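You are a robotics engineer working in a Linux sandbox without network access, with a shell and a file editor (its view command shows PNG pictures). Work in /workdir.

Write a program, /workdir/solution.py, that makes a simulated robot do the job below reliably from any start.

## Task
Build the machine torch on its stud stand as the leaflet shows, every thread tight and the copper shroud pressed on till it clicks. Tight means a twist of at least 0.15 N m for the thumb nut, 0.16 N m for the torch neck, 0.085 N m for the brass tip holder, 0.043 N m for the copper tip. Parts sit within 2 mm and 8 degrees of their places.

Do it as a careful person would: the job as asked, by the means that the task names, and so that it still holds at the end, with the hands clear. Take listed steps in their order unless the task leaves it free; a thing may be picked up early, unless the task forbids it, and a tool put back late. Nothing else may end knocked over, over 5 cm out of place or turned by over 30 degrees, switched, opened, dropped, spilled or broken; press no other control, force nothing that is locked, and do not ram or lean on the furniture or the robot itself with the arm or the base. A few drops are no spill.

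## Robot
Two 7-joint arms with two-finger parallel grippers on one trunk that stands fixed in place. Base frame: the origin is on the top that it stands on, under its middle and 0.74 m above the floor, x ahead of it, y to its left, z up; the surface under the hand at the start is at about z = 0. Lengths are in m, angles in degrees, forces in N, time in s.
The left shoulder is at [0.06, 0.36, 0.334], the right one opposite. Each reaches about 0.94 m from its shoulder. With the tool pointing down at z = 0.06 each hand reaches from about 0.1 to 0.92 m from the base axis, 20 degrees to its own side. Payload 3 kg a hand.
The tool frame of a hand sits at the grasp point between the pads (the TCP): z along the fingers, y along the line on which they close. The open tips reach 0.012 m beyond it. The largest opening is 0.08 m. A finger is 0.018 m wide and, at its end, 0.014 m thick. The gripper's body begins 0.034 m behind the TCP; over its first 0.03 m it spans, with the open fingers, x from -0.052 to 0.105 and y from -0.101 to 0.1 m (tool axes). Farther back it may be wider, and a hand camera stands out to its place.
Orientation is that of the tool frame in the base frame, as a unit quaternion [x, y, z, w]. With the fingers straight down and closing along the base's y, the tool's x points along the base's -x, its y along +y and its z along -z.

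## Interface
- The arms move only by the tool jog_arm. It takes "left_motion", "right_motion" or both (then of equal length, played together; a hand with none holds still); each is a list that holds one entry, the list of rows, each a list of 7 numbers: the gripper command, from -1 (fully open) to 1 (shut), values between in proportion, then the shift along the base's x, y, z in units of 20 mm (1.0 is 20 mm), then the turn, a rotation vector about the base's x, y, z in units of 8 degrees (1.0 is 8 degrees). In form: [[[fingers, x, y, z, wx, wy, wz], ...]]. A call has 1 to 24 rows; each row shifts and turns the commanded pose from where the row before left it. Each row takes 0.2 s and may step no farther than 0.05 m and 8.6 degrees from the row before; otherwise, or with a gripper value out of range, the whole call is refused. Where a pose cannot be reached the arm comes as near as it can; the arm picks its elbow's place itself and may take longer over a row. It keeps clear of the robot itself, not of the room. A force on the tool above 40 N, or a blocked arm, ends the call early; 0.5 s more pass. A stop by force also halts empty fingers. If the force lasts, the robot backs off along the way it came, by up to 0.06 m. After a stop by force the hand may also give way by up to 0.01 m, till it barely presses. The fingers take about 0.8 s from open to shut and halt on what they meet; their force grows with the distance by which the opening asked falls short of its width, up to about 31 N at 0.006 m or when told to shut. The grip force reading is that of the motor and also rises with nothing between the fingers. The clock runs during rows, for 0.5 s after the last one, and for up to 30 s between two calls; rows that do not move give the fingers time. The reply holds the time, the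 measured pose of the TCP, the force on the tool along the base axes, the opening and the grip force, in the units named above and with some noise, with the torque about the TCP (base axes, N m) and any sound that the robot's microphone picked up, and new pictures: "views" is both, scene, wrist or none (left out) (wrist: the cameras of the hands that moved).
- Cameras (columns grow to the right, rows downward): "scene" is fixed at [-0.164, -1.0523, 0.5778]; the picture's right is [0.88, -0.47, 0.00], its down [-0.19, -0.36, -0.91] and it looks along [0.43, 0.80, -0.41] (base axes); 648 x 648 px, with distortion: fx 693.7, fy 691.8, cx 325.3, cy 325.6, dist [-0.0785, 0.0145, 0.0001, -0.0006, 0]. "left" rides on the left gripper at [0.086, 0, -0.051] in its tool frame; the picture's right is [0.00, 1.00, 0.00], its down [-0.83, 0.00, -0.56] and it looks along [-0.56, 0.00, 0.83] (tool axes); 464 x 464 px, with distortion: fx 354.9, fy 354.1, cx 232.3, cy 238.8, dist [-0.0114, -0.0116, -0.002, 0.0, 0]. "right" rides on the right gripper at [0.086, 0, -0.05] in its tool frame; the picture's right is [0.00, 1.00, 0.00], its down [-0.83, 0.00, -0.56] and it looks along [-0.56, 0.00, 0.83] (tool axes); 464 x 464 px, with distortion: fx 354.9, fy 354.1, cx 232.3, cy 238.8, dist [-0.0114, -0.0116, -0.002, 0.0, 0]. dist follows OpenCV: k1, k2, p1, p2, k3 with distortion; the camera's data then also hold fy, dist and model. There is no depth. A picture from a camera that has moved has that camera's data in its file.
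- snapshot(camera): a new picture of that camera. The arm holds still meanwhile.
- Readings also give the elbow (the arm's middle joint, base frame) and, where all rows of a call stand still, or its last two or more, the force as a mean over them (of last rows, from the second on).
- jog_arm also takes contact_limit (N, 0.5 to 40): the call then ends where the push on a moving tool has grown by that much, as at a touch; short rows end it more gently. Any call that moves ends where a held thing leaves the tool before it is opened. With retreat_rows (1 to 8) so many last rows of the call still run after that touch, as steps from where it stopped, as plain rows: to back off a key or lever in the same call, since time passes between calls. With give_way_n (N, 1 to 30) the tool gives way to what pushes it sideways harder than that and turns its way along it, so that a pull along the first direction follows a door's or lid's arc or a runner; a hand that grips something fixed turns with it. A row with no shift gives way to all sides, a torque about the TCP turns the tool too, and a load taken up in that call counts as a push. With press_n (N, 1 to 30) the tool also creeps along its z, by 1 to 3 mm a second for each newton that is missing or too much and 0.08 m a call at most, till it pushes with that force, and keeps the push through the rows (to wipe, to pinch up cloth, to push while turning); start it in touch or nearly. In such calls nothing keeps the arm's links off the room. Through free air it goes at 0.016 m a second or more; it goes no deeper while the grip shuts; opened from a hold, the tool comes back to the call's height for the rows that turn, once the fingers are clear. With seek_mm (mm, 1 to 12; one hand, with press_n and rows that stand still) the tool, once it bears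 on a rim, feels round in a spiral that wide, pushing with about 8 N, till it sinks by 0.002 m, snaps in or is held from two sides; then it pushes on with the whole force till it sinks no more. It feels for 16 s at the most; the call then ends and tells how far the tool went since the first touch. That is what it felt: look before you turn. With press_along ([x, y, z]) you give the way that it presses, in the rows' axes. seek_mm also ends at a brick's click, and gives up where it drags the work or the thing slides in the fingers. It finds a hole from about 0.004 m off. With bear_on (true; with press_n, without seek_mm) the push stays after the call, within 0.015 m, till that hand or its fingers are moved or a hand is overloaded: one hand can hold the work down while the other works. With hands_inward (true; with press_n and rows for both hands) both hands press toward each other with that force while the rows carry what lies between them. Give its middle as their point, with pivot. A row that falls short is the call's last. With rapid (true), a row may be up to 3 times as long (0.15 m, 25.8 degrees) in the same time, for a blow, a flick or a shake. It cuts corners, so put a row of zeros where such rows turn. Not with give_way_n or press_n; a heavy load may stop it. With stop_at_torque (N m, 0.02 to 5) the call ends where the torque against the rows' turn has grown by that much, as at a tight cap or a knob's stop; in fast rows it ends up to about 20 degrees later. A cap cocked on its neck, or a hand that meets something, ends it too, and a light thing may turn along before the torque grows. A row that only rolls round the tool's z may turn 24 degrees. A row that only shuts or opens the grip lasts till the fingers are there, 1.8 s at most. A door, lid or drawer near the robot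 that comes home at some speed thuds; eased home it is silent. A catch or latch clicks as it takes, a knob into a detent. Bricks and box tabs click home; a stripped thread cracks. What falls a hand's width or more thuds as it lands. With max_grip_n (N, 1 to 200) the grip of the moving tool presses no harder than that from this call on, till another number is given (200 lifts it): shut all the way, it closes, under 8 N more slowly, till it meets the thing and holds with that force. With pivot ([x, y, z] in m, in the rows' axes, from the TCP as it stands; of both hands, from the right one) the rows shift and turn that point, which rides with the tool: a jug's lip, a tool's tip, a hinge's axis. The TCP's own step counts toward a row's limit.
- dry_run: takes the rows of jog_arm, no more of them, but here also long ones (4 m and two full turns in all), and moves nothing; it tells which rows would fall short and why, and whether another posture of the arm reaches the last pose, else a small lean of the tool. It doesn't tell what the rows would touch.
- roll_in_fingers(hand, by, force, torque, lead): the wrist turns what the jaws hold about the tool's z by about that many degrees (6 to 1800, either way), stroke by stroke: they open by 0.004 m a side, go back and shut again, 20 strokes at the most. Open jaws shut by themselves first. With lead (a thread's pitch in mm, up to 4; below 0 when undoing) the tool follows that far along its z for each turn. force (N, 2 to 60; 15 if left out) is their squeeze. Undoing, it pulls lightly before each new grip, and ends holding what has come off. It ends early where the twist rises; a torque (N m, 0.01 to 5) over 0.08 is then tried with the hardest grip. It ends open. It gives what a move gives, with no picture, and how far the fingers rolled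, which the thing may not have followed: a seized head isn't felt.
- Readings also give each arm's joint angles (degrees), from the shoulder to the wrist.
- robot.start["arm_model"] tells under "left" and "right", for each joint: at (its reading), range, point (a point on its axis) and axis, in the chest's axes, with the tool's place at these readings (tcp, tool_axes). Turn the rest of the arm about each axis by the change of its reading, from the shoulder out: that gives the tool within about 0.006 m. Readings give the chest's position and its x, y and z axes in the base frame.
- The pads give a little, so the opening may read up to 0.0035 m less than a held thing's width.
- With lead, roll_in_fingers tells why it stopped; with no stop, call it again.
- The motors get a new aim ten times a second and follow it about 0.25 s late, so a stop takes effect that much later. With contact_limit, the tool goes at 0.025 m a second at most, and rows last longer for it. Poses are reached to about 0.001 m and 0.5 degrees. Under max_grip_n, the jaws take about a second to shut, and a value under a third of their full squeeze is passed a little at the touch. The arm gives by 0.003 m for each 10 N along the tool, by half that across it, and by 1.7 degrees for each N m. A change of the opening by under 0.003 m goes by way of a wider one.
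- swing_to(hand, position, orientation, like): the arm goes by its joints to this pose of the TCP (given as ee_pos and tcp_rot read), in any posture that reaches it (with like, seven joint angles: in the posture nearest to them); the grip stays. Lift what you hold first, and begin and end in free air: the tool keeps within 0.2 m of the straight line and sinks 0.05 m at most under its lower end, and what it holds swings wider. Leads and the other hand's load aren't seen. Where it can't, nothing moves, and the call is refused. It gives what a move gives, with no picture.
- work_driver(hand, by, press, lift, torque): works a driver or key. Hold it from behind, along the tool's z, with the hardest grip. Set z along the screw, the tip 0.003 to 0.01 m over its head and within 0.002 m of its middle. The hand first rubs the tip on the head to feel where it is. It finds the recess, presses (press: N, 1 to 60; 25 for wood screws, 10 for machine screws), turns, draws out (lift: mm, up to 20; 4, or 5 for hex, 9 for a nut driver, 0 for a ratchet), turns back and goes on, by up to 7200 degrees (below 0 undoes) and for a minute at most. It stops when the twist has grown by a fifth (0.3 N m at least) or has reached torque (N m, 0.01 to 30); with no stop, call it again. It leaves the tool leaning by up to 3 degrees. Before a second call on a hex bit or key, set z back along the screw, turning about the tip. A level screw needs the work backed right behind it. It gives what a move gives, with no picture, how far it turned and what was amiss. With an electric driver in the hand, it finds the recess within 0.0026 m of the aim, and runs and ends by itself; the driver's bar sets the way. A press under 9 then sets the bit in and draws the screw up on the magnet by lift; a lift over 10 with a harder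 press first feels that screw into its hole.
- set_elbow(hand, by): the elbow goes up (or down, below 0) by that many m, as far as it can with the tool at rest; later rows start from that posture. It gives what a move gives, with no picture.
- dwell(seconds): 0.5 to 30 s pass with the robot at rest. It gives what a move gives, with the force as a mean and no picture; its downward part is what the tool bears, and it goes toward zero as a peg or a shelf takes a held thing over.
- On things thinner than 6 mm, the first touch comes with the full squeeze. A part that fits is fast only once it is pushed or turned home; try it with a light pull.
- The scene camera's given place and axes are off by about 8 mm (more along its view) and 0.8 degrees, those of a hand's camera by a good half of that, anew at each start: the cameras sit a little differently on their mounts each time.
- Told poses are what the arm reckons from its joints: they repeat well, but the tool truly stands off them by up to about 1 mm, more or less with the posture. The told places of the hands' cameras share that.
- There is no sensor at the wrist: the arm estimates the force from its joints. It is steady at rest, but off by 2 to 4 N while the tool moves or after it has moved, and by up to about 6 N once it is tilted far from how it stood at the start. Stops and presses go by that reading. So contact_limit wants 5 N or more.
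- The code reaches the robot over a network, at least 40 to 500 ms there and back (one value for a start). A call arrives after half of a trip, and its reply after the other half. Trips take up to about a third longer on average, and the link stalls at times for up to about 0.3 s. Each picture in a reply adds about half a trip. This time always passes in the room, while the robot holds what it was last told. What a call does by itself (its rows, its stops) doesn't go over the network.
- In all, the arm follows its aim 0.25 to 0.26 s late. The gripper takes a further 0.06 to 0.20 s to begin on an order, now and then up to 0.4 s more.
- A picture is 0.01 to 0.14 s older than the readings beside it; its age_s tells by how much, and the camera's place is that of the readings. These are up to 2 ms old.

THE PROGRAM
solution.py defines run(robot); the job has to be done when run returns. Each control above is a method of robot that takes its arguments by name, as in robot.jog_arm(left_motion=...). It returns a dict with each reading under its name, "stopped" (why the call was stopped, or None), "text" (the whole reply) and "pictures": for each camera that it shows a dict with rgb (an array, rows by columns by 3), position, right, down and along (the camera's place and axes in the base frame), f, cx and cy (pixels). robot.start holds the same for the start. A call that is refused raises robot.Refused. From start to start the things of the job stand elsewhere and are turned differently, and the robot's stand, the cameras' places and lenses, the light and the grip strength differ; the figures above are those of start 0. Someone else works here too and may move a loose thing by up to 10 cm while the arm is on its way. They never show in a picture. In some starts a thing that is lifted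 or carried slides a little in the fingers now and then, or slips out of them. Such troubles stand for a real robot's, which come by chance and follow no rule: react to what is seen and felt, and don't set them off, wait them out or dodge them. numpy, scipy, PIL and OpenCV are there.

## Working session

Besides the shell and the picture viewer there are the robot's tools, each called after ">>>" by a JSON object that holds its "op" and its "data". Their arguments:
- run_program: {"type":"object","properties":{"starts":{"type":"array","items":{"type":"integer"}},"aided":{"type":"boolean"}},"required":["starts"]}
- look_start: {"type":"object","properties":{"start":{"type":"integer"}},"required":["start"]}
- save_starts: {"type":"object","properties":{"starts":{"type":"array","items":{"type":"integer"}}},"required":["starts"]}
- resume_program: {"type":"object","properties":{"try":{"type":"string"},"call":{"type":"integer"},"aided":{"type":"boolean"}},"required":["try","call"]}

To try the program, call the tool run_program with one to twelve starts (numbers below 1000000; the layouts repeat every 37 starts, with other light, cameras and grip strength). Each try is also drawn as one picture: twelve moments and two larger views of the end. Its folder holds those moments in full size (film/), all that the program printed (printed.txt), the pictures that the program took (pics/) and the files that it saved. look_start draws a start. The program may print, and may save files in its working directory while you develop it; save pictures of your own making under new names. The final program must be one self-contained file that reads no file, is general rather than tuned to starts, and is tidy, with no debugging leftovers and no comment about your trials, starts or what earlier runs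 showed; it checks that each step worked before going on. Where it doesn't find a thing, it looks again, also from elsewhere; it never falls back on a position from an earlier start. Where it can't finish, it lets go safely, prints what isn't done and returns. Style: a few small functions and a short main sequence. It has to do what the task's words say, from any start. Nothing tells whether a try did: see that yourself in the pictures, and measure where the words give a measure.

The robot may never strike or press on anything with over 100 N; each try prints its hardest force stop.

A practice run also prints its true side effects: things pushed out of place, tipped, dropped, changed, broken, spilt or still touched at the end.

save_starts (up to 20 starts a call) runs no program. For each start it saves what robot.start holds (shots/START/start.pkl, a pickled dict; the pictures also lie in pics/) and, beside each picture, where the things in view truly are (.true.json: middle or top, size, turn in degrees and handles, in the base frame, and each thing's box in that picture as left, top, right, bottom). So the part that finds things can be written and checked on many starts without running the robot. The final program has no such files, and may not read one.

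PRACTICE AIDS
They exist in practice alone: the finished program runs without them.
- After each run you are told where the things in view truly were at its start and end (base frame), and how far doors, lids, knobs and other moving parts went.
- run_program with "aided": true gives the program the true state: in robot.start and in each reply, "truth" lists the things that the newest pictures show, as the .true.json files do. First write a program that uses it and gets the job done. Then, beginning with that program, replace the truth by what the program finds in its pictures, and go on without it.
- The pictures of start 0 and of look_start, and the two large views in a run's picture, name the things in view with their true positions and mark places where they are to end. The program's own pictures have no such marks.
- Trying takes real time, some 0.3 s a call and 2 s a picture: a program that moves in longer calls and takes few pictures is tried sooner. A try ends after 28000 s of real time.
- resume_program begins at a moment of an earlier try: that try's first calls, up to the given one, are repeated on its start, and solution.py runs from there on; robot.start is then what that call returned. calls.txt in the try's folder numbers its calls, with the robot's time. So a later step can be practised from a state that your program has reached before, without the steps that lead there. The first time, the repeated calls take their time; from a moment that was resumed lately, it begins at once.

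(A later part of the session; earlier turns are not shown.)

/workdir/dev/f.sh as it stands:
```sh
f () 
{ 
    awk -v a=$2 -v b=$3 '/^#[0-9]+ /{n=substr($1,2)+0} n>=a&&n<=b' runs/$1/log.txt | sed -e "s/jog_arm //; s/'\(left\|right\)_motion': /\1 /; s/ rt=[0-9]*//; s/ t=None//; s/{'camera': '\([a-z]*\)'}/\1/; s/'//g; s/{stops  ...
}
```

>>> {"op": "run_program", "data": {"starts": [75,84,87,101,85,94,105,108,109,93,95,100], "aided": true}}

```text
start 75: the program ran to its end; ended at 927 s after 544 calls; force stops 0; side effects: die spring is still touched; picture: runs/030_start75/film.png
truly, at the start (base frame, m): insulating plate middle [0.26, 0.315, 0.023], turned -90.0 degrees; spring housing middle [0.405, 0.216, 0.017], turned 95.0 degrees; die spring middle [0.178, 0.385, 0.012], turned -13.0 degrees; die spring middle [0.29, 0.448, 0.024], turned 131.0 degrees; die spring middle [0.24, 0.225, 0.012], turned -36.0 degrees; die spring middle [0.234, 0.403, 0.024], turned -129.0 degrees; neck plate middle [0.307, 0.556, 0.019], turned -162.0 degrees; insulator ring middle [0.14, 0.155, 0.005], turned 168.0 degrees; gas diffuser middle [0.119, -0.104, 0.01], turned 84.0 degrees; thumb nut middle [0.444, -0.216, 0.008], turned -176.0 degrees; thumb nut middle [0.191, -0.173, 0.02], turned 116.0 degrees; torch neck middle [0.334, -0.039, 0.043], turned 6.0 degrees; brass tip holder middle [0.257, -0.173, 0.024], turned -139.0 degrees; copper tip middle [0.365, -0.133, 0.005], turned -102.0 degrees; copper shroud middle [0.098, -0.221, 0.029], turned 8.0 degrees; leaflet middle [0.605, 0.034, 0.133], turned -97.0 degrees
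truly, at the end (base frame, m): insulating plate middle [0.29, 0.121, 0.026], turned -90.0 degrees; spring housing middle [0.291, 0.121, 0.038], turned 90.0 degrees; die spring middle [0.404, 0.389, 0.024], turned -93.0 degrees; die spring middle [0.303, 0.102, 0.046], turned -113.0 degrees; die spring middle [0.24, 0.225, 0.012], turned -36.0 degrees; die spring middle [0.421, 0.019, 0.013], turned 24.0 degrees; neck plate middle [0.307, 0.556, 0.019], turned -162.0 degrees; insulator ring middle [0.14, 0.155, 0.005], turned 168.0 degrees; gas diffuser middle [0.119, -0.104, 0.01], turned 84.0 degrees; thumb nut middle [0.191, -0.173, 0.02], turned 116.0 degrees; torch neck middle [0.41, 0.444, 0.055], turned -77.0 degrees; brass tip holder middle [0.257, -0.173, 0.024], turned -139.0 degrees; copper shroud middle [0.098, -0.221, 0.029], turned 8.0 degrees; leaflet middle [0.605, 0.034, 0.133], turned -97.0 degrees; blue neck board middle [0.238, -0.141, 0.011], turned -99.0 degrees; blue plate board middle [0.342, 0.369, 0.013], turned -90.0 degrees
trying again: the die spring is not in its place
trying again: the fingers did not shut on the die spring
trying again: the fingers did not shut on the die spring
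trying again: the right hand is held up
trying again: the right hand is held up
trying again: the right hand is held up
trying again: the right hand is held up
trying again: the right hand is held up
trying again: the right hand is held up
trying again: the right hand is held up
trying again: the right hand is held up
trying again: the right hand is held up
stopped: too many mishaps. Not done: die spring, die spring, die spring, neck plate, thumb nut, thumb nut, torch neck, insulator ring, brass tip holder, gas diffuser, copper tip, copper shroud
the hands may not be clear: the right hand is held up

start 84: the program ran to its end; ended at 2036 s after 1242 calls; force stops 0; side effects: none; picture: runs/030_start84/film.png
truly, at the start (base frame, m): insulating plate middle [0.233, 0.12, 0.023], turned -86.0 degrees; spring housing middle [0.191, 0.257, 0.02], turned -75.0 degrees; die spring middle [0.503, 0.182, 0.012], turned -38.0 degrees; die spring middle [0.313, 0.354, 0.012], turned -154.0 degrees; die spring middle [0.305, 0.287, 0.024], turned -22.0 degrees; die spring middle [0.388, 0.248, 0.024], turned 157.0 degrees; neck plate middle [0.39, -0.102, 0.019], turned -105.0 degrees; insulator ring middle [0.369, 0.0, 0.005], turned -144.0 degrees; gas diffuser middle [0.303, -0.152, 0.018], turned 94.0 degrees; thumb nut middle [0.471, -0.352, 0.008], turned -35.0 degrees; thumb nut middle [0.183, -0.082, 0.008], turned 62.0 degrees; torch neck middle [0.316, -0.455, 0.014], turned -178.0 degrees; brass tip holder middle [0.276, -0.46, 0.012], turned 152.0 degrees; copper tip middle [0.18, -0.36, 0.015], turned -118.0 degrees; copper shroud middle [0.192, -0.311, 0.029], turned 115.0 degrees; leaflet middle [0.626, -0.152, 0.133], turned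 -87.0 degrees
truly, at the end (base frame, m): insulating plate middle [0.29, -0.08, 0.026], turned -90.0 degrees; spring housing middle [0.29, -0.079, 0.038], turned -90.0 degrees; neck plate middle [0.29, -0.079, 0.065], turned -90.0 degrees; insulator ring middle [0.29, -0.079, 0.145], turned 158.0 degrees; gas diffuser middle [0.29, -0.08, 0.159], turned -171.0 degrees; thumb nut middle [0.29, -0.128, 0.075], turned -100.0 degrees; thumb nut middle [0.29, -0.032, 0.075], turned 62.0 degrees; torch neck middle [0.29, -0.079, 0.115], turned -99.0 degrees; brass tip holder middle [0.29, -0.079, 0.161], turned -9.0 degrees; copper tip middle [0.206, -0.411, 0.005], turned 159.0 degrees; copper shroud middle [0.192, -0.311, 0.029], turned 115.0 degrees
trying again: the hand finds no way behind the copper tip
trying again: the hands have no room for the copper tip
trying again: the hands have no room for the copper tip
trying again: the hands have no room for the copper tip
trying again: the hands have no room for the copper tip
trying again: the hands have no room for the copper tip
trying again: the hands have no room for the copper tip
trying again: the hands have no room for the copper tip
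trying again: the hands have no room for the copper tip
trying again: the hands have no room for the copper tip
trying again: the hands have no room for the copper tip
trying again: the hands have no room for the copper tip
trying again: the hands have no room for the copper tip
trying again: the hands have no room for the copper tip
stopped: too many mishaps. Not done: copper tip, copper shroud

start 87: the program ran to its end; ended at 1828 s after 1306 calls; force stops 0; side effects: none; picture: runs/030_start87/film.png
truly, at the start (base frame, m): insulating plate middle [0.239, 0.186, 0.023], turned -82.0 degrees; spring housing middle [0.344, 0.382, 0.022], turned 9.0 degrees; die spring middle [0.482, 0.303, 0.012], turned -42.0 degrees; die spring middle [0.208, -0.003, 0.012], turned -131.0 degrees; die spring middle [0.194, 0.062, 0.012], turned 41.0 degrees; die spring middle [0.439, 0.023, 0.012], turned 46.0 degrees; neck plate middle [0.359, 0.059, 0.019], turned 111.0 degrees; insulator ring middle [0.389, -0.063, 0.005], turned 169.0 degrees; gas diffuser middle [0.251, 0.018, 0.018], turned -93.0 degrees; thumb nut middle [0.188, -0.139, 0.008], turned 51.0 degrees; thumb nut middle [0.398, -0.168, 0.02], turned 161.0 degrees; torch neck middle [0.186, -0.313, 0.043], turned -164.0 degrees; brass tip holder middle [0.357, -0.392, 0.012], turned -144.0 degrees; copper tip middle [0.257, -0.093, 0.013], turned -81.0 degrees; copper shroud middle [0.474, -0.285, 0.029], turned 115.0 degrees; leaflet middle [0.632, -0.001, 0.133], turned -99.0 degrees
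truly, at the end (base frame, m): insulating plate middle [0.291, -0.031, 0.026], turned -90.0 degrees; spring housing middle [0.289, -0.031, 0.038], turned -90.0 degrees; neck plate middle [0.29, -0.029, 0.065], turned 90.0 degrees; insulator ring middle [0.29, -0.029, 0.145], turned -107.0 degrees; gas diffuser middle [0.291, -0.029, 0.159], turned -97.0 degrees; thumb nut middle [0.29, -0.078, 0.075], turned 32.0 degrees; thumb nut middle [0.29, 0.018, 0.075], turned 156.0 degrees; torch neck middle [0.29, -0.029, 0.115], turned -49.0 degrees; brass tip holder middle [0.29, -0.029, 0.161], turned -112.0 degrees; copper tip middle [0.29, -0.029, 0.181], turned 12.0 degrees; copper shroud middle [0.29, -0.029, 0.169], turned 166.0 degrees
trying again: the die spring is not where it was
trying again: the die spring is not where it was
trying again: the left hand is held up
trying again: the left hand is held up
trying again: the left hand is held up
trying again: the left hand is held up
the torch is built

start 101: the program ran to its end; ended at 1199 s after 676 calls; force stops 1, the hardest at 40 N; side effects: none; picture: runs/030_start101/film.png
truly, at the start (base frame, m): insulating plate middle [0.21, 0.165, 0.023], turned -90.0 degrees; spring housing middle [0.308, 0.312, 0.026], turned 98.0 degrees; die spring middle [0.194, 0.4, 0.012], turned -113.0 degrees; die spring middle [0.453, 0.226, 0.012], turned -13.0 degrees; die spring middle [0.149, 0.278, 0.012], turned -179.0 degrees; die spring middle [0.143, 0.175, 0.012], turned 160.0 degrees; neck plate middle [0.3, 0.019, 0.02], turned 101.0 degrees; insulator ring middle [0.354, -0.084, 0.005], turned -65.0 degrees; gas diffuser middle [0.186, -0.024, 0.01], turned 105.0 degrees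; thumb nut middle [0.351, -0.296, 0.02], turned 133.0 degrees; thumb nut middle [0.233, -0.172, 0.008], turned -157.0 degrees; torch neck middle [0.23, -0.229, 0.055], turned 137.0 degrees; brass tip holder middle [0.268, -0.211, 0.024], turned -69.0 degrees; copper tip middle [0.232, 0.054, 0.023], turned 112.0 degrees; copper shroud middle [0.141, -0.195, 0.029], turned -157.0 degrees; leaflet middle [0.559, -0.028, 0.133], turned -94.0 degrees
truly, at the end (base frame, m): insulating plate middle [0.24, -0.029, 0.026], turned -90.0 degrees; spring housing middle [0.241, -0.03, 0.038], turned 90.0 degrees; die spring middle [0.229, -0.011, 0.046], turned 23.0 degrees; die spring middle [0.253, -0.01, 0.046], turned 140.0 degrees; die spring middle [0.139, 0.23, 0.006], turned 153.0 degrees; die spring middle [0.229, -0.049, 0.046], turned -78.0 degrees; neck plate middle [0.495, 0.345, 0.019], turned -60.0 degrees; insulator ring middle [0.354, -0.084, 0.005], turned -65.0 degrees; gas diffuser middle [0.404, -0.037, 0.01], turned -112.0 degrees; thumb nut middle [0.351, -0.296, 0.02], turned 133.0 degrees; thumb nut middle [0.233, -0.172, 0.008], turned -157.0 degrees; torch neck middle [0.383, 0.035, 0.043], turned 75.0 degrees; brass tip holder middle [0.268, -0.211, 0.024], turned -69.0 degrees; copper tip middle [0.232, 0.054, 0.023], turned 112.0 degrees; copper shroud middle [0.141, -0.195, 0.029], turned -157.0 degrees
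trying again: the hands have no room for the die spring
trying again: the die spring is not where it was
trying again: the hands have no room for the die spring
trying again: the hands have no room for the die spring
trying again: the hands have no room for the die spring
trying again: the hands have no room for the die spring
trying again: the hands have no room for the die spring
trying again: the hands have no room for the die spring
trying again: the hands have no room for the die spring
trying again: the hands have no room for the die spring
trying again: the hands have no room for the die spring
trying again: the left hand is held up
trying again: the hands have no room for the die spring
trying again: the hands have no room for the die spring
trying again: the hands have no room for the die spring
stopped: too many mishaps. Not done: die spring, neck plate, thumb nut, thumb nut, torch neck, insulator ring, brass tip holder, gas diffuser, copper tip, copper shroud

start 85: the program ran to its end; ended at 1816 s after 1269 calls; force stops 0; side effects: none; picture: runs/030_start85/film.png
truly, at the start (base frame, m): insulating plate middle [0.26, 0.015, 0.023], turned -90.0 degrees; spring housing middle [0.491, 0.122, 0.008], turned 86.0 degrees; die spring middle [0.414, 0.081, 0.024], turned 29.0 degrees; die spring middle [0.394, 0.263, 0.012], turned -126.0 degrees; die spring middle [0.317, 0.221, 0.012], turned -14.0 degrees; die spring middle [0.429, -0.152, 0.012], turned 131.0 degrees; neck plate middle [0.405, -0.046, 0.026], turned 140.0 degrees; insulator ring middle [0.156, -0.106, 0.005], turned 168.0 degrees; gas diffuser middle [0.228, -0.155, 0.01], turned -168.0 degrees; thumb nut middle [0.407, -0.267, 0.008], turned -4.0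 degrees; thumb nut middle [0.403, -0.463, 0.02], turned 127.0 degrees; torch neck middle [0.256, -0.435, 0.055], turned -93.0 degrees; brass tip holder middle [0.222, -0.265, 0.012], turned 8.0 degrees; copper tip middle [0.294, -0.085, 0.005], turned -60.0 degrees; copper shroud middle [0.398, -0.191, 0.029], turned -89.0 degrees; leaflet middle [0.616, -0.264, 0.133], turned -89.0 degrees
truly, at the end (base frame, m): insulating plate middle [0.29, -0.18, 0.026], turned -90.0 degrees; spring housing middle [0.29, -0.179, 0.038], turned 90.0 degrees; neck plate middle [0.29, -0.179, 0.065], turned 90.0 degrees; thumb nut middle [0.29, -0.132, 0.075], turned 68.0 degrees; thumb nut middle [0.29, -0.228, 0.075], turned -52.0 degrees; torch neck middle [0.29, -0.179, 0.115], turned 104.0 degrees; copper tip middle [0.29, -0.179, 0.181], turned -105.0 degrees; copper shroud middle [0.29, -0.179, 0.169], turned -120.0 degrees
the torch is built

start 94: the program ran to its end; ended at 1747 s after 1247 calls; force stops 0; side effects: none; picture: runs/030_start94/film.png
truly, at the start (base frame, m): insulating plate middle [0.222, 0.279, 0.023], turned -86.0 degrees; spring housing middle [0.23, 0.53, 0.008], turned -117.0 degrees; die spring middle [0.112, 0.236, 0.012], turned 146.0 degrees; die spring middle [0.218, 0.169, 0.012], turned 59.0 degrees; die spring middle [0.111, 0.143, 0.012], turned -20.0 degrees; die spring middle [0.291, 0.201, 0.012], turned 107.0 degrees; neck plate middle [0.434, 0.438, 0.026], turned -26.0 degrees; insulator ring middle [0.096, 0.101, 0.005], turned 111.0 degrees; gas diffuser middle [0.203, 0.093, 0.018], turned 93.0 degrees; thumb nut middle [0.383, 0.036, 0.008], turned -162.0 degrees; thumb nut middle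 [0.296, 0.097, 0.011], turned -96.0 degrees; torch neck middle [0.335, -0.198, 0.043], turned 119.0 degrees; brass tip holder middle [0.124, -0.224, 0.024], turned -22.0 degrees; copper tip middle [0.23, -0.094, 0.027], turned 73.0 degrees; copper shroud middle [0.167, -0.021, 0.029], turned -110.0 degrees; leaflet middle [0.581, 0.04, 0.133], turned -85.0 degrees
truly, at the end (base frame, m): insulating plate middle [0.241, 0.07, 0.026], turned 90.0 degrees; spring housing middle [0.239, 0.069, 0.038], turned -90.0 degrees; neck plate middle [0.24, 0.069, 0.065], turned -90.0 degrees; insulator ring middle [0.241, 0.069, 0.145], turned 71.0 degrees; gas diffuser middle [0.24, 0.069, 0.159], turned -147.0 degrees; thumb nut middle [0.24, 0.022, 0.075], turned -171.0 degrees; thumb nut middle [0.24, 0.118, 0.075], turned 125.0 degrees; torch neck middle [0.24, 0.069, 0.115], turned -83.0 degrees; brass tip holder middle [0.24, 0.069, 0.161], turned -168.0 degrees; copper tip middle [0.24, 0.069, 0.181], turned -22.0 degrees; copper shroud middle [0.24, 0.069, 0.169], turned -168.0 degrees
the torch is built

start 105: the program ran to its end; ended at 1978 s after 1328 calls; force stops 0; side effects: none; picture: runs/030_start105/film.png
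truly, at the start (base frame, m): insulating plate middle [0.27, 0.205, 0.023], turned -87.0 degrees; die spring middle [0.401, 0.167, 0.024], turned -176.0 degrees; die spring middle [0.475, 0.27, 0.012], turned -143.0 degrees; die spring middle [0.4, 0.027, 0.012], turned -85.0 degrees; neck plate middle [0.451, 0.011, 0.019], turned -86.0 degrees; insulator ring middle [0.261, -0.159, 0.017], turned -8.0 degrees; gas diffuser middle [0.308, 0.089, 0.018], turned 60.0 degrees; thumb nut middle [0.468, -0.224, 0.008], turned -58.0 degrees; thumb nut middle [0.448, -0.066, 0.008], turned -166.0 degrees; torch neck middle [0.182, -0.241, 0.014], turned -101.0 degrees; brass tip holder middle [0.401, 0.075, 0.012], turned 12.0 degrees; copper tip middle [0.346, -0.338, 0.015], turned -12.0 degrees; copper shroud middle [0.371, -0.077, 0.029], turned 94.0 degrees; leaflet middle [0.613, 0.069, 0.133], turned -89.0 degrees; blue plate board middle [0.35, 0.263, 0.013], turned -87.0 degrees; blue neck board middle [0.344, -0.19, 0.011], turned -94.0 degrees
truly, at the end (base frame, m): insulating plate middle [0.289, 0.021, 0.026], turned -90.0 degrees; spring housing middle [0.289, 0.021, 0.038], turned -90.0 degrees; neck plate middle [0.29, 0.02, 0.065], turned -90.0 degrees; insulator ring middle [0.289, 0.02, 0.145], turned 26.0 degrees; gas diffuser middle [0.291, 0.021, 0.159], turned 2.0 degrees; thumb nut middle [0.29, -0.028, 0.075], turned -51.0 degrees; thumb nut middle [0.29, 0.068, 0.075], turned 123.0 degrees; torch neck middle [0.29, 0.02, 0.115], turned -65.0 degrees; brass tip holder middle [0.29, 0.02, 0.161], turned 22.0 degrees; copper tip middle [0.29, 0.02, 0.181], turned 55.0 degrees; copper shroud middle [0.29, 0.02, 0.169], turned 151.0 degrees
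trying again: the insulator ring does not go on
trying again: the brass tip holder is not where it was
trying again: the brass tip holder is not where it was
the torch is built

start 108: the program ran to its end; ended at 1315 s after 817 calls; force stops 0; side effects: none; picture: runs/030_start108/film.png
truly, at the start (base frame, m): insulating plate middle [0.263, 0.232, 0.023], turned -91.0 degrees; spring housing middle [0.168, 0.2, 0.008], turned 65.0 degrees; die spring middle [0.456, 0.2, 0.024], turned -77.0 degrees; die spring middle [0.449, 0.008, 0.012], turned 8.0 degrees; die spring middle [0.199, 0.111, 0.012], turned -74.0 degrees; die spring middle [0.335, 0.408, 0.024], turned -60.0 degrees; neck plate middle [0.489, 0.31, 0.026], turned 156.0 degrees; insulator ring middle [0.099, -0.147, 0.005], turned 107.0 degrees; gas diffuser middle [0.192, -0.233, 0.01], turned -92.0 degrees; thumb nut middle [0.445, -0.074, 0.008], turned 130.0 degrees; thumb nut middle [0.408, -0.009, 0.01], turned 87.0 degrees; torch neck middle [0.392, -0.011, 0.027], turned 92.0 degrees; brass tip holder middle [0.255, 0.028, 0.02], turned -118.0 degrees; copper tip middle [0.271, -0.33, 0.015], turned 109.0 degrees; copper shroud middle [0.343, -0.065, 0.014], turned -21.0 degrees; leaflet middle [0.62, -0.045, 0.133], turned -102.0 degrees
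truly, at the end (base frame, m): insulating plate middle [0.29, 0.02, 0.026], turned -90.0 degrees; spring housing middle [0.29, 0.021, 0.038], turned 89.0 degrees; neck plate middle [0.29, 0.019, 0.065], turned 90.0 degrees; insulator ring middle [0.099, -0.147, 0.005], turned 107.0 degrees; gas diffuser middle [0.192, -0.233, 0.01], turned -92.0 degrees; thumb nut middle [0.29, 0.068, 0.075], turned -152.0 degrees; thumb nut middle [0.408, -0.009, 0.01], turned 87.0 degrees; torch neck middle [0.392, -0.011, 0.027], turned 92.0 degrees; brass tip holder middle [0.412, 0.103, 0.012], turned -55.0 degrees; copper tip middle [0.271, -0.33, 0.015], turned 109.0 degrees; copper shroud middle [0.343, -0.065, 0.014], turned -21.0 degrees; green roll board middle [0.34, -1.141, 0.013], turned -90.0 degrees; new roll middle [0.265, -1.14, 0.023], turned -90.0 degrees
trying again: the spring housing is not where it was
trying again: the thumb nut is not where it was
stopped: no thumb nut is in sight. Not done: thumb nut, torch neck, insulator ring, brass tip holder, gas diffuser, copper tip, copper shroud

start 109: the program ran to its end; ended at 2028 s after 1341 calls; force stops 0; side effects: none; picture: runs/030_start109/film.png
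truly, at the start (base frame, m): insulating plate middle [0.259, 0.111, 0.023], turned -90.0 degrees; spring housing middle [0.503, 0.191, 0.015], turned -161.0 degrees; die spring middle [0.373, -0.106, 0.012], turned 29.0 degrees; die spring middle [0.246, 0.327, 0.012], turned -26.0 degrees; die spring middle [0.228, 0.195, 0.024], turned -81.0 degrees; die spring middle [0.299, -0.013, 0.02], turned 131.0 degrees; neck plate middle [0.188, -0.031, 0.019], turned 50.0 degrees; insulator ring middle [0.155, -0.159, 0.005], turned 81.0 degrees; gas diffuser middle [0.354, -0.204, 0.01], turned -3.0 degrees; thumb nut middle [0.316, -0.21, 0.008], turned -144.0 degrees; thumb nut middle [0.367, -0.339, 0.02], turned 30.0 degrees; torch neck middle [0.262, -0.493, 0.014], turned -174.0 degrees; brass tip holder middle [0.35, -0.282, 0.024], turned 163.0 degrees; copper tip middle [0.352, -0.131, 0.005], turned -86.0 degrees; copper shroud middle [0.209, -0.412, 0.041], turned -3.0 degrees; leaflet middle [0.593, -0.11, 0.133], turned -91.0 degrees
truly, at the end (base frame, m): insulating plate middle [0.291, -0.08, 0.026], turned -90.0 degrees; spring housing middle [0.29, -0.079, 0.038], turned 90.0 degrees; neck plate middle [0.291, -0.08, 0.065], turned 90.0 degrees; thumb nut middle [0.29, -0.128, 0.075], turned -7.0 degrees; thumb nut middle [0.29, -0.032, 0.075], turned -71.0 degrees; torch neck middle [0.291, -0.08, 0.115], turned 0.0 degrees; copper tip middle [0.291, -0.08, 0.181], turned 60.0 degrees; copper shroud middle [0.291, -0.08, 0.169], turned -81.0 degrees
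trying again: the spring housing slipped out of the fingers
trying again: the right hand is held up
the torch is built

start 93: the program ran to its end; ended at 1783 s after 1232 calls; force stops 1, the hardest at 40 N; side effects: none; picture: runs/030_start93/film.png
truly, at the start (base frame, m): insulating plate middle [0.26, 0.115, 0.023], turned -90.0 degrees; spring housing middle [0.16, -0.076, 0.008], turned -15.0 degrees; die spring middle [0.243, 0.023, 0.006], turned 38.0 degrees; die spring middle [0.435, 0.242, 0.024], turned -37.0 degrees; die spring middle [0.47, 0.023, 0.012], turned 26.0 degrees; die spring middle [0.245, 0.325, 0.012], turned 117.0 degrees; neck plate middle [0.383, 0.146, 0.032], turned 112.0 degrees; insulator ring middle [0.151, -0.175, 0.005], turned -171.0 degrees; gas diffuser middle [0.173, -0.193, 0.01], turned -90.0 degrees; thumb nut middle [0.464, -0.204, 0.008], turned -74.0 degrees; thumb nut middle [0.376, -0.367, 0.02], turned -152.0 degrees; torch neck middle [0.29, -0.298, 0.055], turned -153.0 degrees; brass tip holder middle [0.358, 0.014, 0.012], turned 84.0 degrees; copper tip middle [0.479, -0.332, 0.015], turned 106.0 degrees; copper shroud middle [0.449, -0.382, 0.029], turned -11.0 degrees; leaflet middle [0.622, -0.139, 0.133], turned -83.0 degrees
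truly, at the end (base frame, m): insulating plate middle [0.291, -0.079, 0.026], turned -90.0 degrees; spring housing middle [0.29, -0.081, 0.038], turned 90.0 degrees; neck plate middle [0.29, -0.08, 0.065], turned 90.0 degrees; insulator ring middle [0.291, -0.08, 0.145], turned -119.0 degrees; gas diffuser middle [0.291, -0.08, 0.159], turned 180.0 degrees; thumb nut middle [0.29, -0.128, 0.075], turned -11.0 degrees; thumb nut middle [0.29, -0.032, 0.075], turned -113.0 degrees; torch neck middle [0.29, -0.08, 0.115], turned -3.0 degrees; brass tip holder middle [0.29, -0.08, 0.161], turned 5.0 degrees; copper tip middle [0.29, -0.08, 0.181], turned 119.0 degrees; copper shroud middle [0.29, -0.08, 0.169], turned -75.0 degrees
trying again: the spring housing is not where it was
trying again: the right hand is held up
trying again: the neck plate slipped out of the fingers
the torch is built

start 95: the program ran to its end; ended at 2037 s after 1372 calls; force stops 0; side effects: none; picture: runs/030_start95/film.png
truly, at the start (base frame, m): insulating plate middle [0.261, 0.23, 0.023], turned -88.0 degrees; spring housing middle [0.354, -0.095, 0.016], turned 43.0 degrees; die spring middle [0.488, 0.293, 0.012], turned 177.0 degrees; die spring middle [0.192, 0.298, 0.012], turned -110.0 degrees; neck plate middle [0.393, 0.187, 0.031], turned 7.0 degrees; insulator ring middle [0.147, 0.045, 0.005], turned -165.0 degrees; gas diffuser middle [0.366, 0.069, 0.01], turned 40.0 degrees; thumb nut middle [0.272, -0.325, 0.011], turned -5.0 degrees; thumb nut middle [0.417, -0.304, 0.02], turned 77.0 degrees; torch neck middle [0.413, -0.206, 0.055], turned -178.0 degrees; brass tip holder middle [0.167, -0.007, 0.012], turned -64.0 degrees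; copper shroud middle [0.31, -0.292, 0.041], turned 177.0 degrees; leaflet middle [0.583, 0.041, 0.133], turned -91.0 degrees; blue neck board middle [0.338, -0.221, 0.011], turned -103.0 degrees; blue plate board middle [0.342, 0.286, 0.013], turned -88.0 degrees
truly, at the end (base frame, m): insulating plate middle [0.291, 0.02, 0.026], turned -90.0 degrees; spring housing middle [0.29, 0.021, 0.038], turned -90.0 degrees; neck plate middle [0.29, 0.019, 0.065], turned 90.0 degrees; insulator ring middle [0.291, 0.02, 0.145], turned 44.0 degrees; gas diffuser middle [0.291, 0.02, 0.159], turned 61.0 degrees; thumb nut middle [0.29, 0.068, 0.075], turned -106.0 degrees; thumb nut middle [0.29, -0.028, 0.075], turned 150.0 degrees; torch neck middle [0.29, 0.019, 0.115], turned -177.0 degrees; brass tip holder middle [0.29, 0.019, 0.161], turned -50.0 degrees; copper tip middle [0.29, 0.019, 0.181], turned -161.0 degrees; copper shroud middle [0.29, 0.019, 0.169], turned -70.0 degrees
trying again: the die spring is not where it was
trying again: the thumb nut does not go on
the torch is built

start 100: the program ran to its end; ended at 1665 s after 1177 calls; force stops 1, the hardest at 40 N; side effects: none; picture: runs/030_start100/film.png
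truly, at the start (base frame, m): insulating plate middle [0.255, 0.04, 0.023], turned -94.0 degrees; spring housing middle [0.334, 0.273, 0.014], turned 71.0 degrees; die spring middle [0.411, 0.31, 0.012], turned -77.0 degrees; die spring middle [0.397, 0.084, 0.024], turned 90.0 degrees; die spring middle [0.235, 0.294, 0.012], turned 34.0 degrees; die spring middle [0.364, -0.052, 0.012], turned 50.0 degrees; neck plate middle [0.461, 0.2, 0.019], turned 146.0 degrees; insulator ring middle [0.478, -0.354, 0.005], turned 174.0 degrees; gas diffuser middle [0.419, -0.501, 0.01], turned 105.0 degrees; thumb nut middle [0.415, -0.116, 0.008], turned -16.0 degrees; thumb nut middle [0.435, -0.29, 0.02], turned -63.0 degrees; torch neck middle [0.175, -0.28, 0.014], turned -102.0 degrees; brass tip holder middle [0.436, -0.227, 0.012], turned -14.0 degrees; copper tip middle [0.168, -0.158, 0.015], turned -64.0 degrees; copper shroud middle [0.204, -0.236, 0.013], turned -88.0 degrees; leaflet middle [0.635, -0.123, 0.133], turned -82.0 degrees
truly, at the end (base frame, m): insulating plate middle [0.29, -0.129, 0.026], turned -90.0 degrees; spring housing middle [0.29, -0.129, 0.038], turned 90.0 degrees; neck plate middle [0.29, -0.131, 0.065], turned 90.0 degrees; thumb nut middle [0.29, -0.178, 0.075], turned -57.0 degrees; thumb nut middle [0.29, -0.082, 0.075], turned 144.0 degrees; torch neck middle [0.29, -0.131, 0.115], turned 120.0 degrees; copper shroud middle [0.29, -0.131, 0.169], turned 30.0 degrees
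trying again: the fingers did not shut on the neck plate
the torch is built
```

```bash
cd /workdir; for s in 75 84 87 101 85 94 105 108 109 93 95 100; do echo "== $s: $(grep -a END runs/030_start$s/log.txt) refused $(grep -ac REFUSED runs/030_start$s/log.txt) $(grep -ac 'leant\|blocked' runs/030_start$s/log.txt)"; done; grep -av "^#" runs/030_start75/log.txt | cut -c1-170 | grep -av "THING\|refresh.*False" | head -150
```

```text
== 75: END cpu=158 refused 0 0
== 84: END cpu=328 refused 1 0
== 87: END cpu=256 refused 0 0
== 101: END cpu=262 refused 0 0
== 85: END cpu=239 refused 2 0
== 94: END cpu=223 refused 1 0
== 105: END cpu=215 refused 0 1
== 108: END cpu=262 refused 0 0
== 109: END cpu=226 refused 1 1
== 93: END cpu=222 refused 0 0
== 95: END cpu=233 refused 0 28
== 100: END cpu=207 refused 5 0
CHECKPOINT clear_the_stand  cpu=52 97
ASIDE die spring [0.179 0.384 0.012]
   refresh die spring True 0.45 [178.3 383.4  11.4] [-0.4 -0.7 -0.6] 2 <0 -2 -1 t2/0>
ASIDE die spring [0.178 0.383 0.011]
   refresh torch neck True 0.64 [333.7 -38.8  43.9] [ 0.   1.  -0.6] 0 <-0 0 1 t0/0>
PICK torch neck right 4.0 20.0 [ 1.4  0.  70.2] 20
   home_in 0.71 0.62 [ 0.8  0.1 -0. ] [-0.   0.  -0.2] <1 0 1 t0/0>
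   home_in 0.71 0.74 [ 0.8  0.3 -0. ] [-0.  -0.  -0.3] <1 0 1 t0/0>
   check_grip 0.72 0.76 [-0.2  0.3  0.9] [-0.5  0.5  1.1] 0.0  <1 -0 1 t0/1>
RAKE die spring right [47. 60. 35. 70. 12. 66. 96.] [12. 33.  0.] 25 42
   check_grip 0.69 0.76 [-0.3  0.1  0.7] [-0.6  0.2  0.9] 0.0  <1 0 0 t25/24>
   check_grip 0.75 0.78 [-0.7  0.1  0.3] [-0.8  0.2  0.4] -0.1  <1 -0 0 t25/24>
   refresh die spring True 0.49 [189.2 403.2  12.8] [ 0.6 -8.3  1.3] 0 <1 -2 1 t0/0>
ASIDE die spring [0.189 0.403 0.013]
   refresh torch neck True 0.5 [439.3  78.1  42.1] [-0.6 -2.  -1.9] 0 <0 -1 -1 t0/0>
PICK torch neck left 3.7 20.0 [ 1.4  0.  70.2] 20
   home_in 0.52 0.4 [-0.8 -0.4 -0.2] [-0.  -0.  -0.9] <-0 -1 -1 t0/0>
   home_in 0.56 0.69 [-0.7 -0.  -0.6] [-0.   0.  -0.4] <-0 -1 -2 t0/0>
   check_grip 0.72 0.74 [ 0.1 -0.  -1. ] [ 0.4  0.  -1.2] -0.1  <-1 -1 -1 t0/0>
RAKE die spring left [-13. -12.  -1. 167.   3.  71.  -1.] [ 6. 34.  0.] 25 45
   check_grip 0.71 0.72 [ 0.5 -1.3 -0.4] [ 0.9 -1.3 -0.8] -0.0  <1 -2 -1 t25/25>
   check_grip 0.72 0.73 [ 0.4 -0.  -1. ] [ 0.6 -0.  -1.2] -0.2  <1 -1 -1 t25/25>
   refresh die spring True 0.54 [193.9 427.2   9.2] [-0.5 -5.6 -3.6] 1 <1 -2 -3 t1/0>
PICK die spring left 4.6 40.0 [ 2.6  0.  22.6] 40
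   home_in 0.51 0.52 [0.3 1.3 1.3] [ 0.3 -0.2  0. ] <1 -1 -2 t0/0>
   home_in 0.58 0.69 [0.3 1.1 1.2] [ 1.7 -0.5 -0.1] <1 -1 -2 t2/0>
   check_grip 0.83 0.84 [ 0.4 -1.  -0.5] [ 0.5 -1.  -0.6] 0.2  <1 -1 -1 t2/1>
CHECKPOINT mount insulating plate cpu=103 233
   refresh insulating plate True 0.59 [260.6 313.2  22.6] [ 0.  -0.7  0.7] 1 <1 -2 -0 t1/0>
PICK insulating plate right 7.5 0.0 [-14.   0.  15.] 1
   home_in 0.74 0.79 [-0.9  1.8  2.8] [-1.2 -0.3  0.1] <-0 -0 2 t0/0>
   home_in 0.45 0.48 [-0.8 -0.3  2.3] [0.4 1.5 0.5] <-0 -2 2 t2/0>
   check_grip 0.44 0.29 [ 0.  -0.2  2. ] [ 0.2 -0.2  1.9] 1.4  <0 -3 1 t2/0>
PUT insulating plate right [ 64.  15.  -0. 134.   0.  31. -28.]
   check_grip 0.41 0.41 [-0.   0.1  0.5] [0.1 0.1 0.4] 0.0  <-0 -2 -0 t0/2>
   aim 2 0.64 [-0.5  1.8  2.5] [ 0.   -0.   -0.54]
   check_grip 0.37 0.37 [0.  0.  0.2] [0.1 0.  0.2] 0.2  <-0 -2 -0 t0/2>
   aim 3 0.66 [-0.5  1.8  2.4] [-0.   -0.   -0.54]
   lower 60.3 of 62.8 [0.7 0.5]
   check_grip 0.26 0.43 [-0.   1.  -3.2] [-0.2  0.2 -0.4] -1.8 TURNED <-0 -2 -0 t2/0>
   sought -1.4 [-0.5 -1.5]
   in place 0.69 [-0.7  1.9  2.1] 0.1 <-0 -1 1 t0/0>
CHECKPOINT mount spring housing cpu=110 284
   refresh spring housing True 0.68 [405.5 215.   16. ] [ 0.6  0.7 -1.1] 8 <0 -1 -1 t8/8>
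PICK spring housing left 2.2 0.0 [-14.   0.  15.] 8
   home_in 0.77 0.73 [-0.4 -0.6  0.3] [ 0.4 -0.1 -0.1] <0 -2 -1 t8/8>
   home_in 0.75 0.65 [-0.5 -0.6  0.4] [ 0.1 -0.  -0.2] <-0 -2 -1 t8/8>
   check_grip 0.72 0.85 [ 0.2 -0.6 -0.4] [ 0.7 -0.7 -0.6] 0.1  <-1 -1 1 t8/8>
PUT spring housing left [ 44. -10.   1. 170.  -0.  20. -45.]
   check_grip 0.65 0.71 [ 0.  -0.1 -0.4] [ 0.3 -0.1 -0.5] 0.0  <-0 -1 -0 t0/0>
   aim 1 0.27 [-0.4 -0.3  0.9] [-0.    0.   -0.04]
   check_grip 0.68 0.75 [ 0.  -0.4 -0. ] [ 0.3 -0.4 -0.1] 0.0  <-0 -1 1 t0/0>
   aim 2 0.36 [-0.6  0.6  1.1] [ 0.   -0.   -0.14]
   lower 0.4 of 54.9 [0.  0.2]
   in place 0.71 [-0.3  0.9  0.8] 0.1 <0 -1 -0 t0/0>
CHECKPOINT mount die spring cpu=118 326
   refresh die spring True 0.47 [290.5 446.8  23. ] [ 0.1  0.  -0.1] 0 <0 -1 -1 t0/0>
PICK die spring left 4.6 -10.0 [-0.7  0.  26.4] 10
   home_in 0.5 0.48 [-0.4  0.6 -0.3] [ 0.   0.  -0.3] <0 -1 -1 t0/0>
   home_in 0.52 0.61 [-0.2  0.5 -0.3] [ 0.   0.  -0.3] <0 -1 -1 t0/0>
   check_grip 0.55 0.66 [-0.1 -0.3 -0.6] [-0.3 -0.3 -0.5] -1.4  <1 -1 -1 t0/0>
PUT die spring left [  46.   -7.   -1.  162.   20.   29. -122.]
   check_grip 0.78 0.8 [-0.1  0.2 -1.9] [-0.1  0.2 -1.8] 0.1  <1 0 1 t0/0>
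   aim 2 0.67 [-0.   1.1  0.5] [-0.    0.   -0.29]
   check_grip 0.72 0.75 [-0.  -0.3  0.1] [-0.  -0.3  0.1] 0.0  <1 1 1 t0/0>
   aim 3 0.69 [0.  1.3 0.8] [-0.   -0.   -0.34]
   lower 11.9 of 11.8 [0.3 0.1]
   check_grip 0.53 0.51 [-0.   0.3 -0. ] [-0.6  0.2 -0.4] -3.7  <1 0 0 t0/1>
   sought 1.5 [2.4 2.3]
   in place 0.57 [-0.1  1.5 -0.7] 1.7 <-1 -2 -2 t2/0>
CHECKPOINT mount die spring cpu=125 375
   refresh die spring True 0.46 [233.9 401.4  21.8] [ 0.1  0.1 -0.2] 0 <-0 -2 -2 t0/0>
PICK die spring right 5.7 -10.0 [-5.7  0.  26.4] 10
   home_in 0.61 0.63 [0.5 1.1 3. ] [-0.  0. -0.] <0 -1 1 t0/0>
   home_in 0.38 0.34 [0.7 1.2 2.3] [-0.  0. -0.] <1 -0 0 t0/0>
   check_grip 0.82 0.78 [-0.   0.8 -1.7] [ 0.2  0.8 -1.8] 1.9  <2 -1 2 t0/0>
PUT die spring right [ 65.  14.   2. 136. -21.  30.  99.]
   check_grip 0.66 0.7 [-0.  -0.5 -0.6] [-0.4 -0.4 -0.4] -2.8  <-2 1 2 t0/0>
   aim 2 0.64 [0.3 2.3 3. ] [ 0.    0.   -0.29]
   check_grip 0.48 0.6 [-0.  -0.4 -0.3] [-0.3 -0.5 -0.2] -1.9  <-2 1 2 t0/0>
   aim 3 0.66 [0.4 2.4 2.9] [-0.    0.   -0.32]
   lower 0.1 of 11.8 [-0.7  0. ]
   in place 0.51 [0.1 2.3 3.8] 1.7 <-1 1 3 t2/0>
   in place 0.36 [0.4 1.1 3.1] 1.3 <-1 1 2 t1/0>
MISHAP the die spring is not in its place
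   refresh die spring True 0.55 [239.5 225.2  13.1] [-0.5  2.3  2.2] 0 <-0 0 1 t0/0>
ASIDE die spring [0.285 0.098 0.051]
   refresh die spring True 0.27 [285.4 100.4  58.6] [0.8 2.2 7.3] 47 <5 0 13 t47/0>
PICK die spring right 3.6 -130.0 [-3.1  0.   1.9] 7
   home_in 0.35 0.54 [-0.   0.8  0.1] [-1.   0.8  4. ] <5 1 13 t132/0>
   home_in 0.35 0.48 [-1.6  0.6 -0.3] [-1.1 -1.2  5.6] <4 1 12 t134/0>
MISHAP the fingers did not shut on the die spring
   refresh die spring True 0.53 [239.5 225.1  13.1] [-0.1 -0.1  0.1] 0 <-1 0 1 t0/0>
ASIDE die spring [0.284 0.101 0.058]
   refresh die spring True 0.3 [278.9  97.2  58.1] [-4.8 -3.7 -0.2] 40 <-0 -4 12 t40/0>
PICK die spring right 2.1 -130.0 [-3.1  0.   1.9] 13
   home_in 0.36 0.62 [-0.3  1.   0.1] [-1.5 -1.4 -3.9] <-0 -3 12 t142/0>
   home_in 0.45 0.66 [-0.3  1.   0.7] [-1.5 -1.2 -3.3] <-0 -3 13 t142/0>
MISHAP the fingers did not shut on the die spring
   refresh die spring True 0.57 [239.5 225.2  13.1] [-0.   0.1  0. ] 0 <-1 0 1 t0/0>
ASIDE die spring [0.279 0.098 0.059]
   refresh die spring True 0.37 [279.9  97.9  58.5] [ 1.2 -0.4 -0.3] 141 <-0 -3 13 t141/0>
PICK die spring right 2.6 40.0 [ 2.6  0.  19.6] 16
   home_in 0.45 0.72 [ 0.2 -0.2  0.4] [-1.3 -0.4 -1.1] <0 -3 13 t38/0>
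   home_in 0.37 0.26 [ 0.3 -0.1  0.3] [-1.6 -0.1 -0. ] <0 -3 13 t38/0>
   check_grip 0.34 0.37 [-0.  -0.   0.4] [-0.  -0.   0.4] -0.3  <0 -5 13 t38/7>
MISHAP the right hand is held up
MISHAP the right hand is held up
MISHAP the right hand is held up
MISHAP the right hand is held up
MISHAP the right hand is held up
MISHAP the right hand is held up
MISHAP the right hand is held up
MISHAP the right hand is held up
MISHAP the right hand is held up
END cpu=158
```

```bash
cd /workdir; . dev/f.sh; f 030_start75 500 544 210 | head -70
```

```text
#500 t=860.5 swing_to right[62, 9, 4, 142, -36, 24, 65] p=[0.2586, 0.0915, 0.1387] F=[1.5, 0.3, 1.1] M=[-0.07, 0.03, 0.03] g=0.02 0.1N   
#501 snapshot right   
#502 t=863.8 swing_to right[62, 9, 4, 142, -36, 24, -15] p=[0.2588, 0.0915, 0.1388] F=[0.5, 0.1, -1.2] M=[0.04, -0.06, 0.12] g=0.02 0.0N   
#503 t=864.7 {right 1x[0.5, 0.012, -0.01, -0.033, 0.016, 0.019, 0.008]} p=[0.2589, 0.0914, 0.1387] F=[0.4, 0.5, -0.2] M=[-0.1, -0.07, 0.12] g=0.02 0.2N   
#504 snapshot right   
   home_in 0.45 0.72 [ 0.2 -0.2  0.4] [-1.3 -0.4 -1.1] <0 -3 13 t38/0>
#505 t=866.5 {right 2x[0.5, 0.294, 0.079, -1.072, -0.083, -0.026, -0.066]} p=[0.2707, 0.0942, 0.0958] F=[2.1, 0.2, 1.0] M=[-0.03, 0.12, 0.04] g=0.02 0.3N   
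#506 snapshot right   
   home_in 0.37 0.26 [ 0.3 -0.1  0.3] [-1.6 -0.1 -0. ] <0 -3 13 t38/0>
#507 t=868.6 {right 1x[0.5, 0.256, 0.025, -0.873, -0.034, 0.037, 0.128], contact_limit: 10} p=[0.2756, 0.0945, 0.0783] F=[1.5, -0.9, 0.8] M=[0.02, 0.05, 0.09] g=0.02 0.2N   
#508 t=869.9 {right 1x[0.5, 0.16, 0.014, -0.578, -0.0, -0.0, 0.0], contact_limit: 8} p=[0.279, 0.0947, 0.0665] F=[0.8, 1.1, 1.0] M=[-0.14, 0.08, 0.03] g=0.02 0.1N   
#509 t=871.3 {right 1x[1.0, 0.0, 0.0, 0.0, 0.0, 0.0, 0.0], max_grip_n: 25} p=[0.279, 0.095, 0.0668] F=[-0.2, 0.9, 3.5] M=[0.05, -0.04, 0.01] g=0.0113 24.3N   
#510 t=872.5 {right 2x[1.0, -0.006, 0.001, 0.39, -0.016, 0.011, -0.014]} p=[0.2788, 0.0947, 0.0826] F=[1.7, 1.3, -0.5] M=[-0.12, -0.01, -0.1] g=0.0111 23.6N   
#511 t=873.6 {right 2x[1.0, -0.198, -0.014, 0.723, 0.0, 0.0, -0.0]} p=[0.271, 0.0936, 0.1107] F=[1.6, -0.6, 1.4] M=[0.1, 0.2, -0.02] g=0.0111 23.3N   
#512 snapshot right   
   check_grip 0.34 0.37 [-0.  -0.   0.4] [-0.  -0.   0.4] -0.3  <0 -5 13 t38/7>
#513 t=875.9 swing_to right[57, 8, 9, 140, -33, 28, -19] p=[0.2716, 0.0928, 0.151] F=[-0.7, -0.8, -1.3] M=[0.08, -0.06, 0.02] g=0.0111 23.3N   
#514 t=877.7 swing_to right[57, 21, 1, 126, -40, 62, -33] p=[0.3876, -0.0061, 0.1186] F=[-0.4, 0.0, 0.7] M=[0.01, -0.05, 0.09] g=0.0111 23.2N   
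#515 t=878.9 swing_to right[57, 26, 0, 125, -42, 59, -30] p=[0.3871, -0.0055, 0.0789] F=[0.8, 0.2, 0.1] M=[-0.03, -0.19, 0.04] g=0.0111 23.6N   
#516 t=881.9 {right 4x[1.0, 0.084, -0.146, -0.6, -0.0, 0.0, -0.0], contact_limit: 8} p=[0.3936, -0.0169, 0.0338] F=[0.4, 1.1, 1.4] M=[-0.12, -0.09, -0.04] g=0.0111 23.2N STOP 4 (right hand): TOUCH  
#517 t=882.9 {right 1x[1, 0, 0, 0, 0, 0, 0]} p=[0.3934, -0.0167, 0.0338] F=[0.5, 1.7, 1.3] M=[-0.1, -0.07, -0.07] g=0.0111 23.5N   
MISHAP the right hand is held up
#518 t=884.6 swing_to right[56, 26, -1, 131, -68, 43, -35] p=[0.4056, 0.0044, 0.0565] F=[0.8, -0.2, -0.6] M=[-0.03, -0.22, -0.05] g=0.0111 23.1N   
#519 t=886.7 {right 2x[1.0, 0.291, -0.169, -0.648, -0.0, 0.0, -0.0], contact_limit: 8} p=[0.4161, -0.0021, 0.0338] F=[-0.1, 1.4, 1.4] M=[-0.2, -0.12, -0.01] g=0.0111 23.9N STOP 2 (right hand): TOUCH  
#520 t=887.7 {right 1x[1, 0, 0, 0, 0, 0, 0]} p=[0.4161, -0.002, 0.0338] F=[0.0, 0.9, 0.6] M=[-0.12, -0.18, 0.0] g=0.0111 23.3N   
MISHAP the right hand is held up
#521 t=889.5 swing_to right[55, 31, 0, 121, -44, 57, -31] p=[0.4191, -0.0057, 0.0564] F=[0.8, 0.1, -1.1] M=[-0.05, -0.14, -0.04] g=0.0111 23.4N   
#522 t=891.8 {right 2x[1.0, 0.167, -0.292, -0.648, -0.0, 0.0, -0.0], contact_limit: 8} p=[0.4257, -0.0161, 0.0337] F=[-0.2, 0.7, 2.9] M=[-0.07, -0.08, 0.13] g=0.0111 23.6N STOP 2 (right hand): TOUCH  
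#523 t=892.8 {right 1x[1, 0, 0, 0, 0, 0, 0]} p=[0.4257, -0.0162, 0.0337] F=[-0.1, 0.8, 2.3] M=[-0.11, -0.11, 0.09] g=0.0111 23.3N   
MISHAP the right hand is held up
#524 t=894.5 swing_to right[53, 26, -1, 130, -70, 42, -36] p=[0.4252, -0.0078, 0.057] F=[-0.1, 1.1, -0.5] M=[-0.11, -0.21, 0.0] g=0.0111 22.9N   
#525 t=896.7 {right 2x[1.0, 0.291, -0.169, -0.648, -0.0, 0.0, -0.0], contact_limit: 8} p=[0.4364, -0.0142, 0.0337] F=[0.6, -0.2, 2.3] M=[-0.01, 0.01, 0.17] g=0.0111 23.6N STOP 2 (right hand): TOUCH  
#526 t=897.6 {right 1x[1, 0, 0, 0, 0, 0, 0]} p=[0.4364, -0.0142, 0.0337] F=[1.1, -0.6, 2.5] M=[-0.01, 0.01, 0.18] g=0.0111 23.7N   
MISHAP the right hand is held up
#527 t=899.5 swing_to right[52, 22, -5, 137, -107, 28, -30] p=[0.4156, -0.0199, 0.0568] F=[2.5, 0.9, 1.9] M=[0.09, 0.16, 0.16] g=0.0111 23.4N   
#528 t=901.6 {right 2x[1.0, 0.336, -0.001, -0.648, -0.0, 0.0, -0.0], contact_limit: 8} p=[0.4268, -0.02, 0.0336] F=[0.8, -0.5, 1.0] M=[0.04, -0.12, 0.09] g=0.0111 23.2N STOP 2 (right hand): TOUCH  
#529 t=902.6 {right 1x[1, 0, 0, 0, 0, 0, 0]} p=[0.4269, -0.02, 0.0336] F=[1.1, -0.6, 0.7] M=[0.05, -0.11, 0.11] g=0.0111 23.1N   
MISHAP the right hand is held up
#530 t=904.6 swing_to right[53, 24, -1, 134, -72, 42, -33] p=[0.4094, -0.0242, 0.057] F=[-0.4, 1.4, -0.7] M=[-0.11, -0.18, 0.02] g=0.0111 23.3N   
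#531 t=906.8 {right 2x[1.0, 0.291, -0.169, -0.648, -0.0, 0.0, -0.0], contact_limit: 8} p=[0.4199, -0.0299, 0.0339] F=[0.4, 0.5, 0.0] M=[-0.15, -0.12, 0.1] g=0.011 23.3N STOP 2 (right hand): TOUCH  
#532 t=907.7 {right 1x[1, 0, 0, 0, 0, 0, 0]} p=[0.4199, -0.0299, 0.0339] F=[0.7, -0.3, -0.2] M=[-0.11, -0.09, 0.13] g=0.011 22.9N   
MISHAP the right hand is held up
#533 t=909.6 swing_to right[56, 32, 0, 119, -43, 58, -31] p=[0.4153, 0.0059, 0.0566] F=[0.1, -0.6, 2.1] M=[0.14, -0.19, 0.03] g=0.011 23.3N   
#534 t=911.8 {right 2x[1.0, 0.167, -0.292, -0.648, -0.0, 0.0, -0.0], contact_limit: 8} p=[0.4213, -0.0042, 0.0334] F=[-0.3, 0.0, 2.3] M=[-0.01, -0.1, 0.04] g=0.0111 23.1N STOP 2 (right hand): TOUCH  
#535 t=912.8 {right 1x[1, 0, 0, 0, 0, 0, 0]} p=[0.4213, -0.0043, 0.0334] F=[-0.7, -0.2, 2.1] M=[-0.01, -0.13, 0.04] g=0.0111 23.1N   
MISHAP the right hand is held up
#536 t=914.4 swing_to right[54, 38, 0, 107, -24, 71, -21] p=[0.4161, 0.0126, 0.0567] F=[1.1, 0.3, 1.8] M=[0.09, -0.1, -0.16] g=0.0111 23.0N   
#537 t=916.5 {right 2x[1.0, -0.001, -0.336, -0.648, -0.0, 0.0, -0.0], contact_limit: 8} p=[0.4161, 0.0006, 0.0334] F=[0.5, 0.0, 0.9] M=[-0.02, -0.02, 0.1] g=0.011 23.6N STOP 2 (right hand): TOUCH  
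#538 t=917.5 {right 1x[1, 0, 0, 0, 0, 0, 0]} p=[0.416, 0.0006, 0.0334] F=[0.4, 0.0, 0.3] M=[-0.05, -0.08, 0.09] g=0.011 23.7N   
MISHAP the right hand is held up
#539 t=919.0 swing_to right[58, 35, 0, 114, -40, 61, -32] p=[0.4114, 0.0381, 0.0568] F=[-0.2, -0.3, 0.1] M=[0.11, -0.25, 0.13] g=0.011 23.8N   
#540 t=921.2 {right 2x[1.0, 0.167, -0.292, -0.648, -0.0, 0.0, -0.0], contact_limit: 8} p=[0.4175, 0.0273, 0.0335] F=[1.7, 0.7, 2.5] M=[0.01, 0.1, -0.07] g=0.011 22.9N STOP 2 (right hand): TOUCH  
#541 t=922.2 {right 1x[1, 0, 0, 0, 0, 0, 0]} p=[0.4175, 0.0273, 0.0335] F=[2.2, 0.3, 1.6] M=[-0.01, 0.13, -0.06] g=0.011 23.2N   
MISHAP the right hand is held up
#542 t=923.4 swing_to right[58, 35, 0, 114, -40, 61, -32] p=[0.4118, 0.0378, 0.0565] F=[0.0, -2.1, -0.7] M=[0.08, -0.21, 0.08] g=0.011 23.2N   
#543 t=925.6 {right 2x[1.0, 0.167, -0.292, -0.648, -0.0, 0.0, -0.0], contact_limit: 8} p=[0.4183, 0.0271, 0.0333] F=[0.5, -0.7, 0.2] M=[0.02, -0.07, 0.14] g=0.011 23.1N STOP 2 (right hand): TOUCH  
#544 t=926.6 {right 1x[1, 0, 0, 0, 0, 0, 0]} p=[0.4182, 0.0274, 0.0335] F=[0.9, -0.5, 0.6] M=[0.01, -0.1, 0.03] g=0.011 23.2N   
END cpu=158
```

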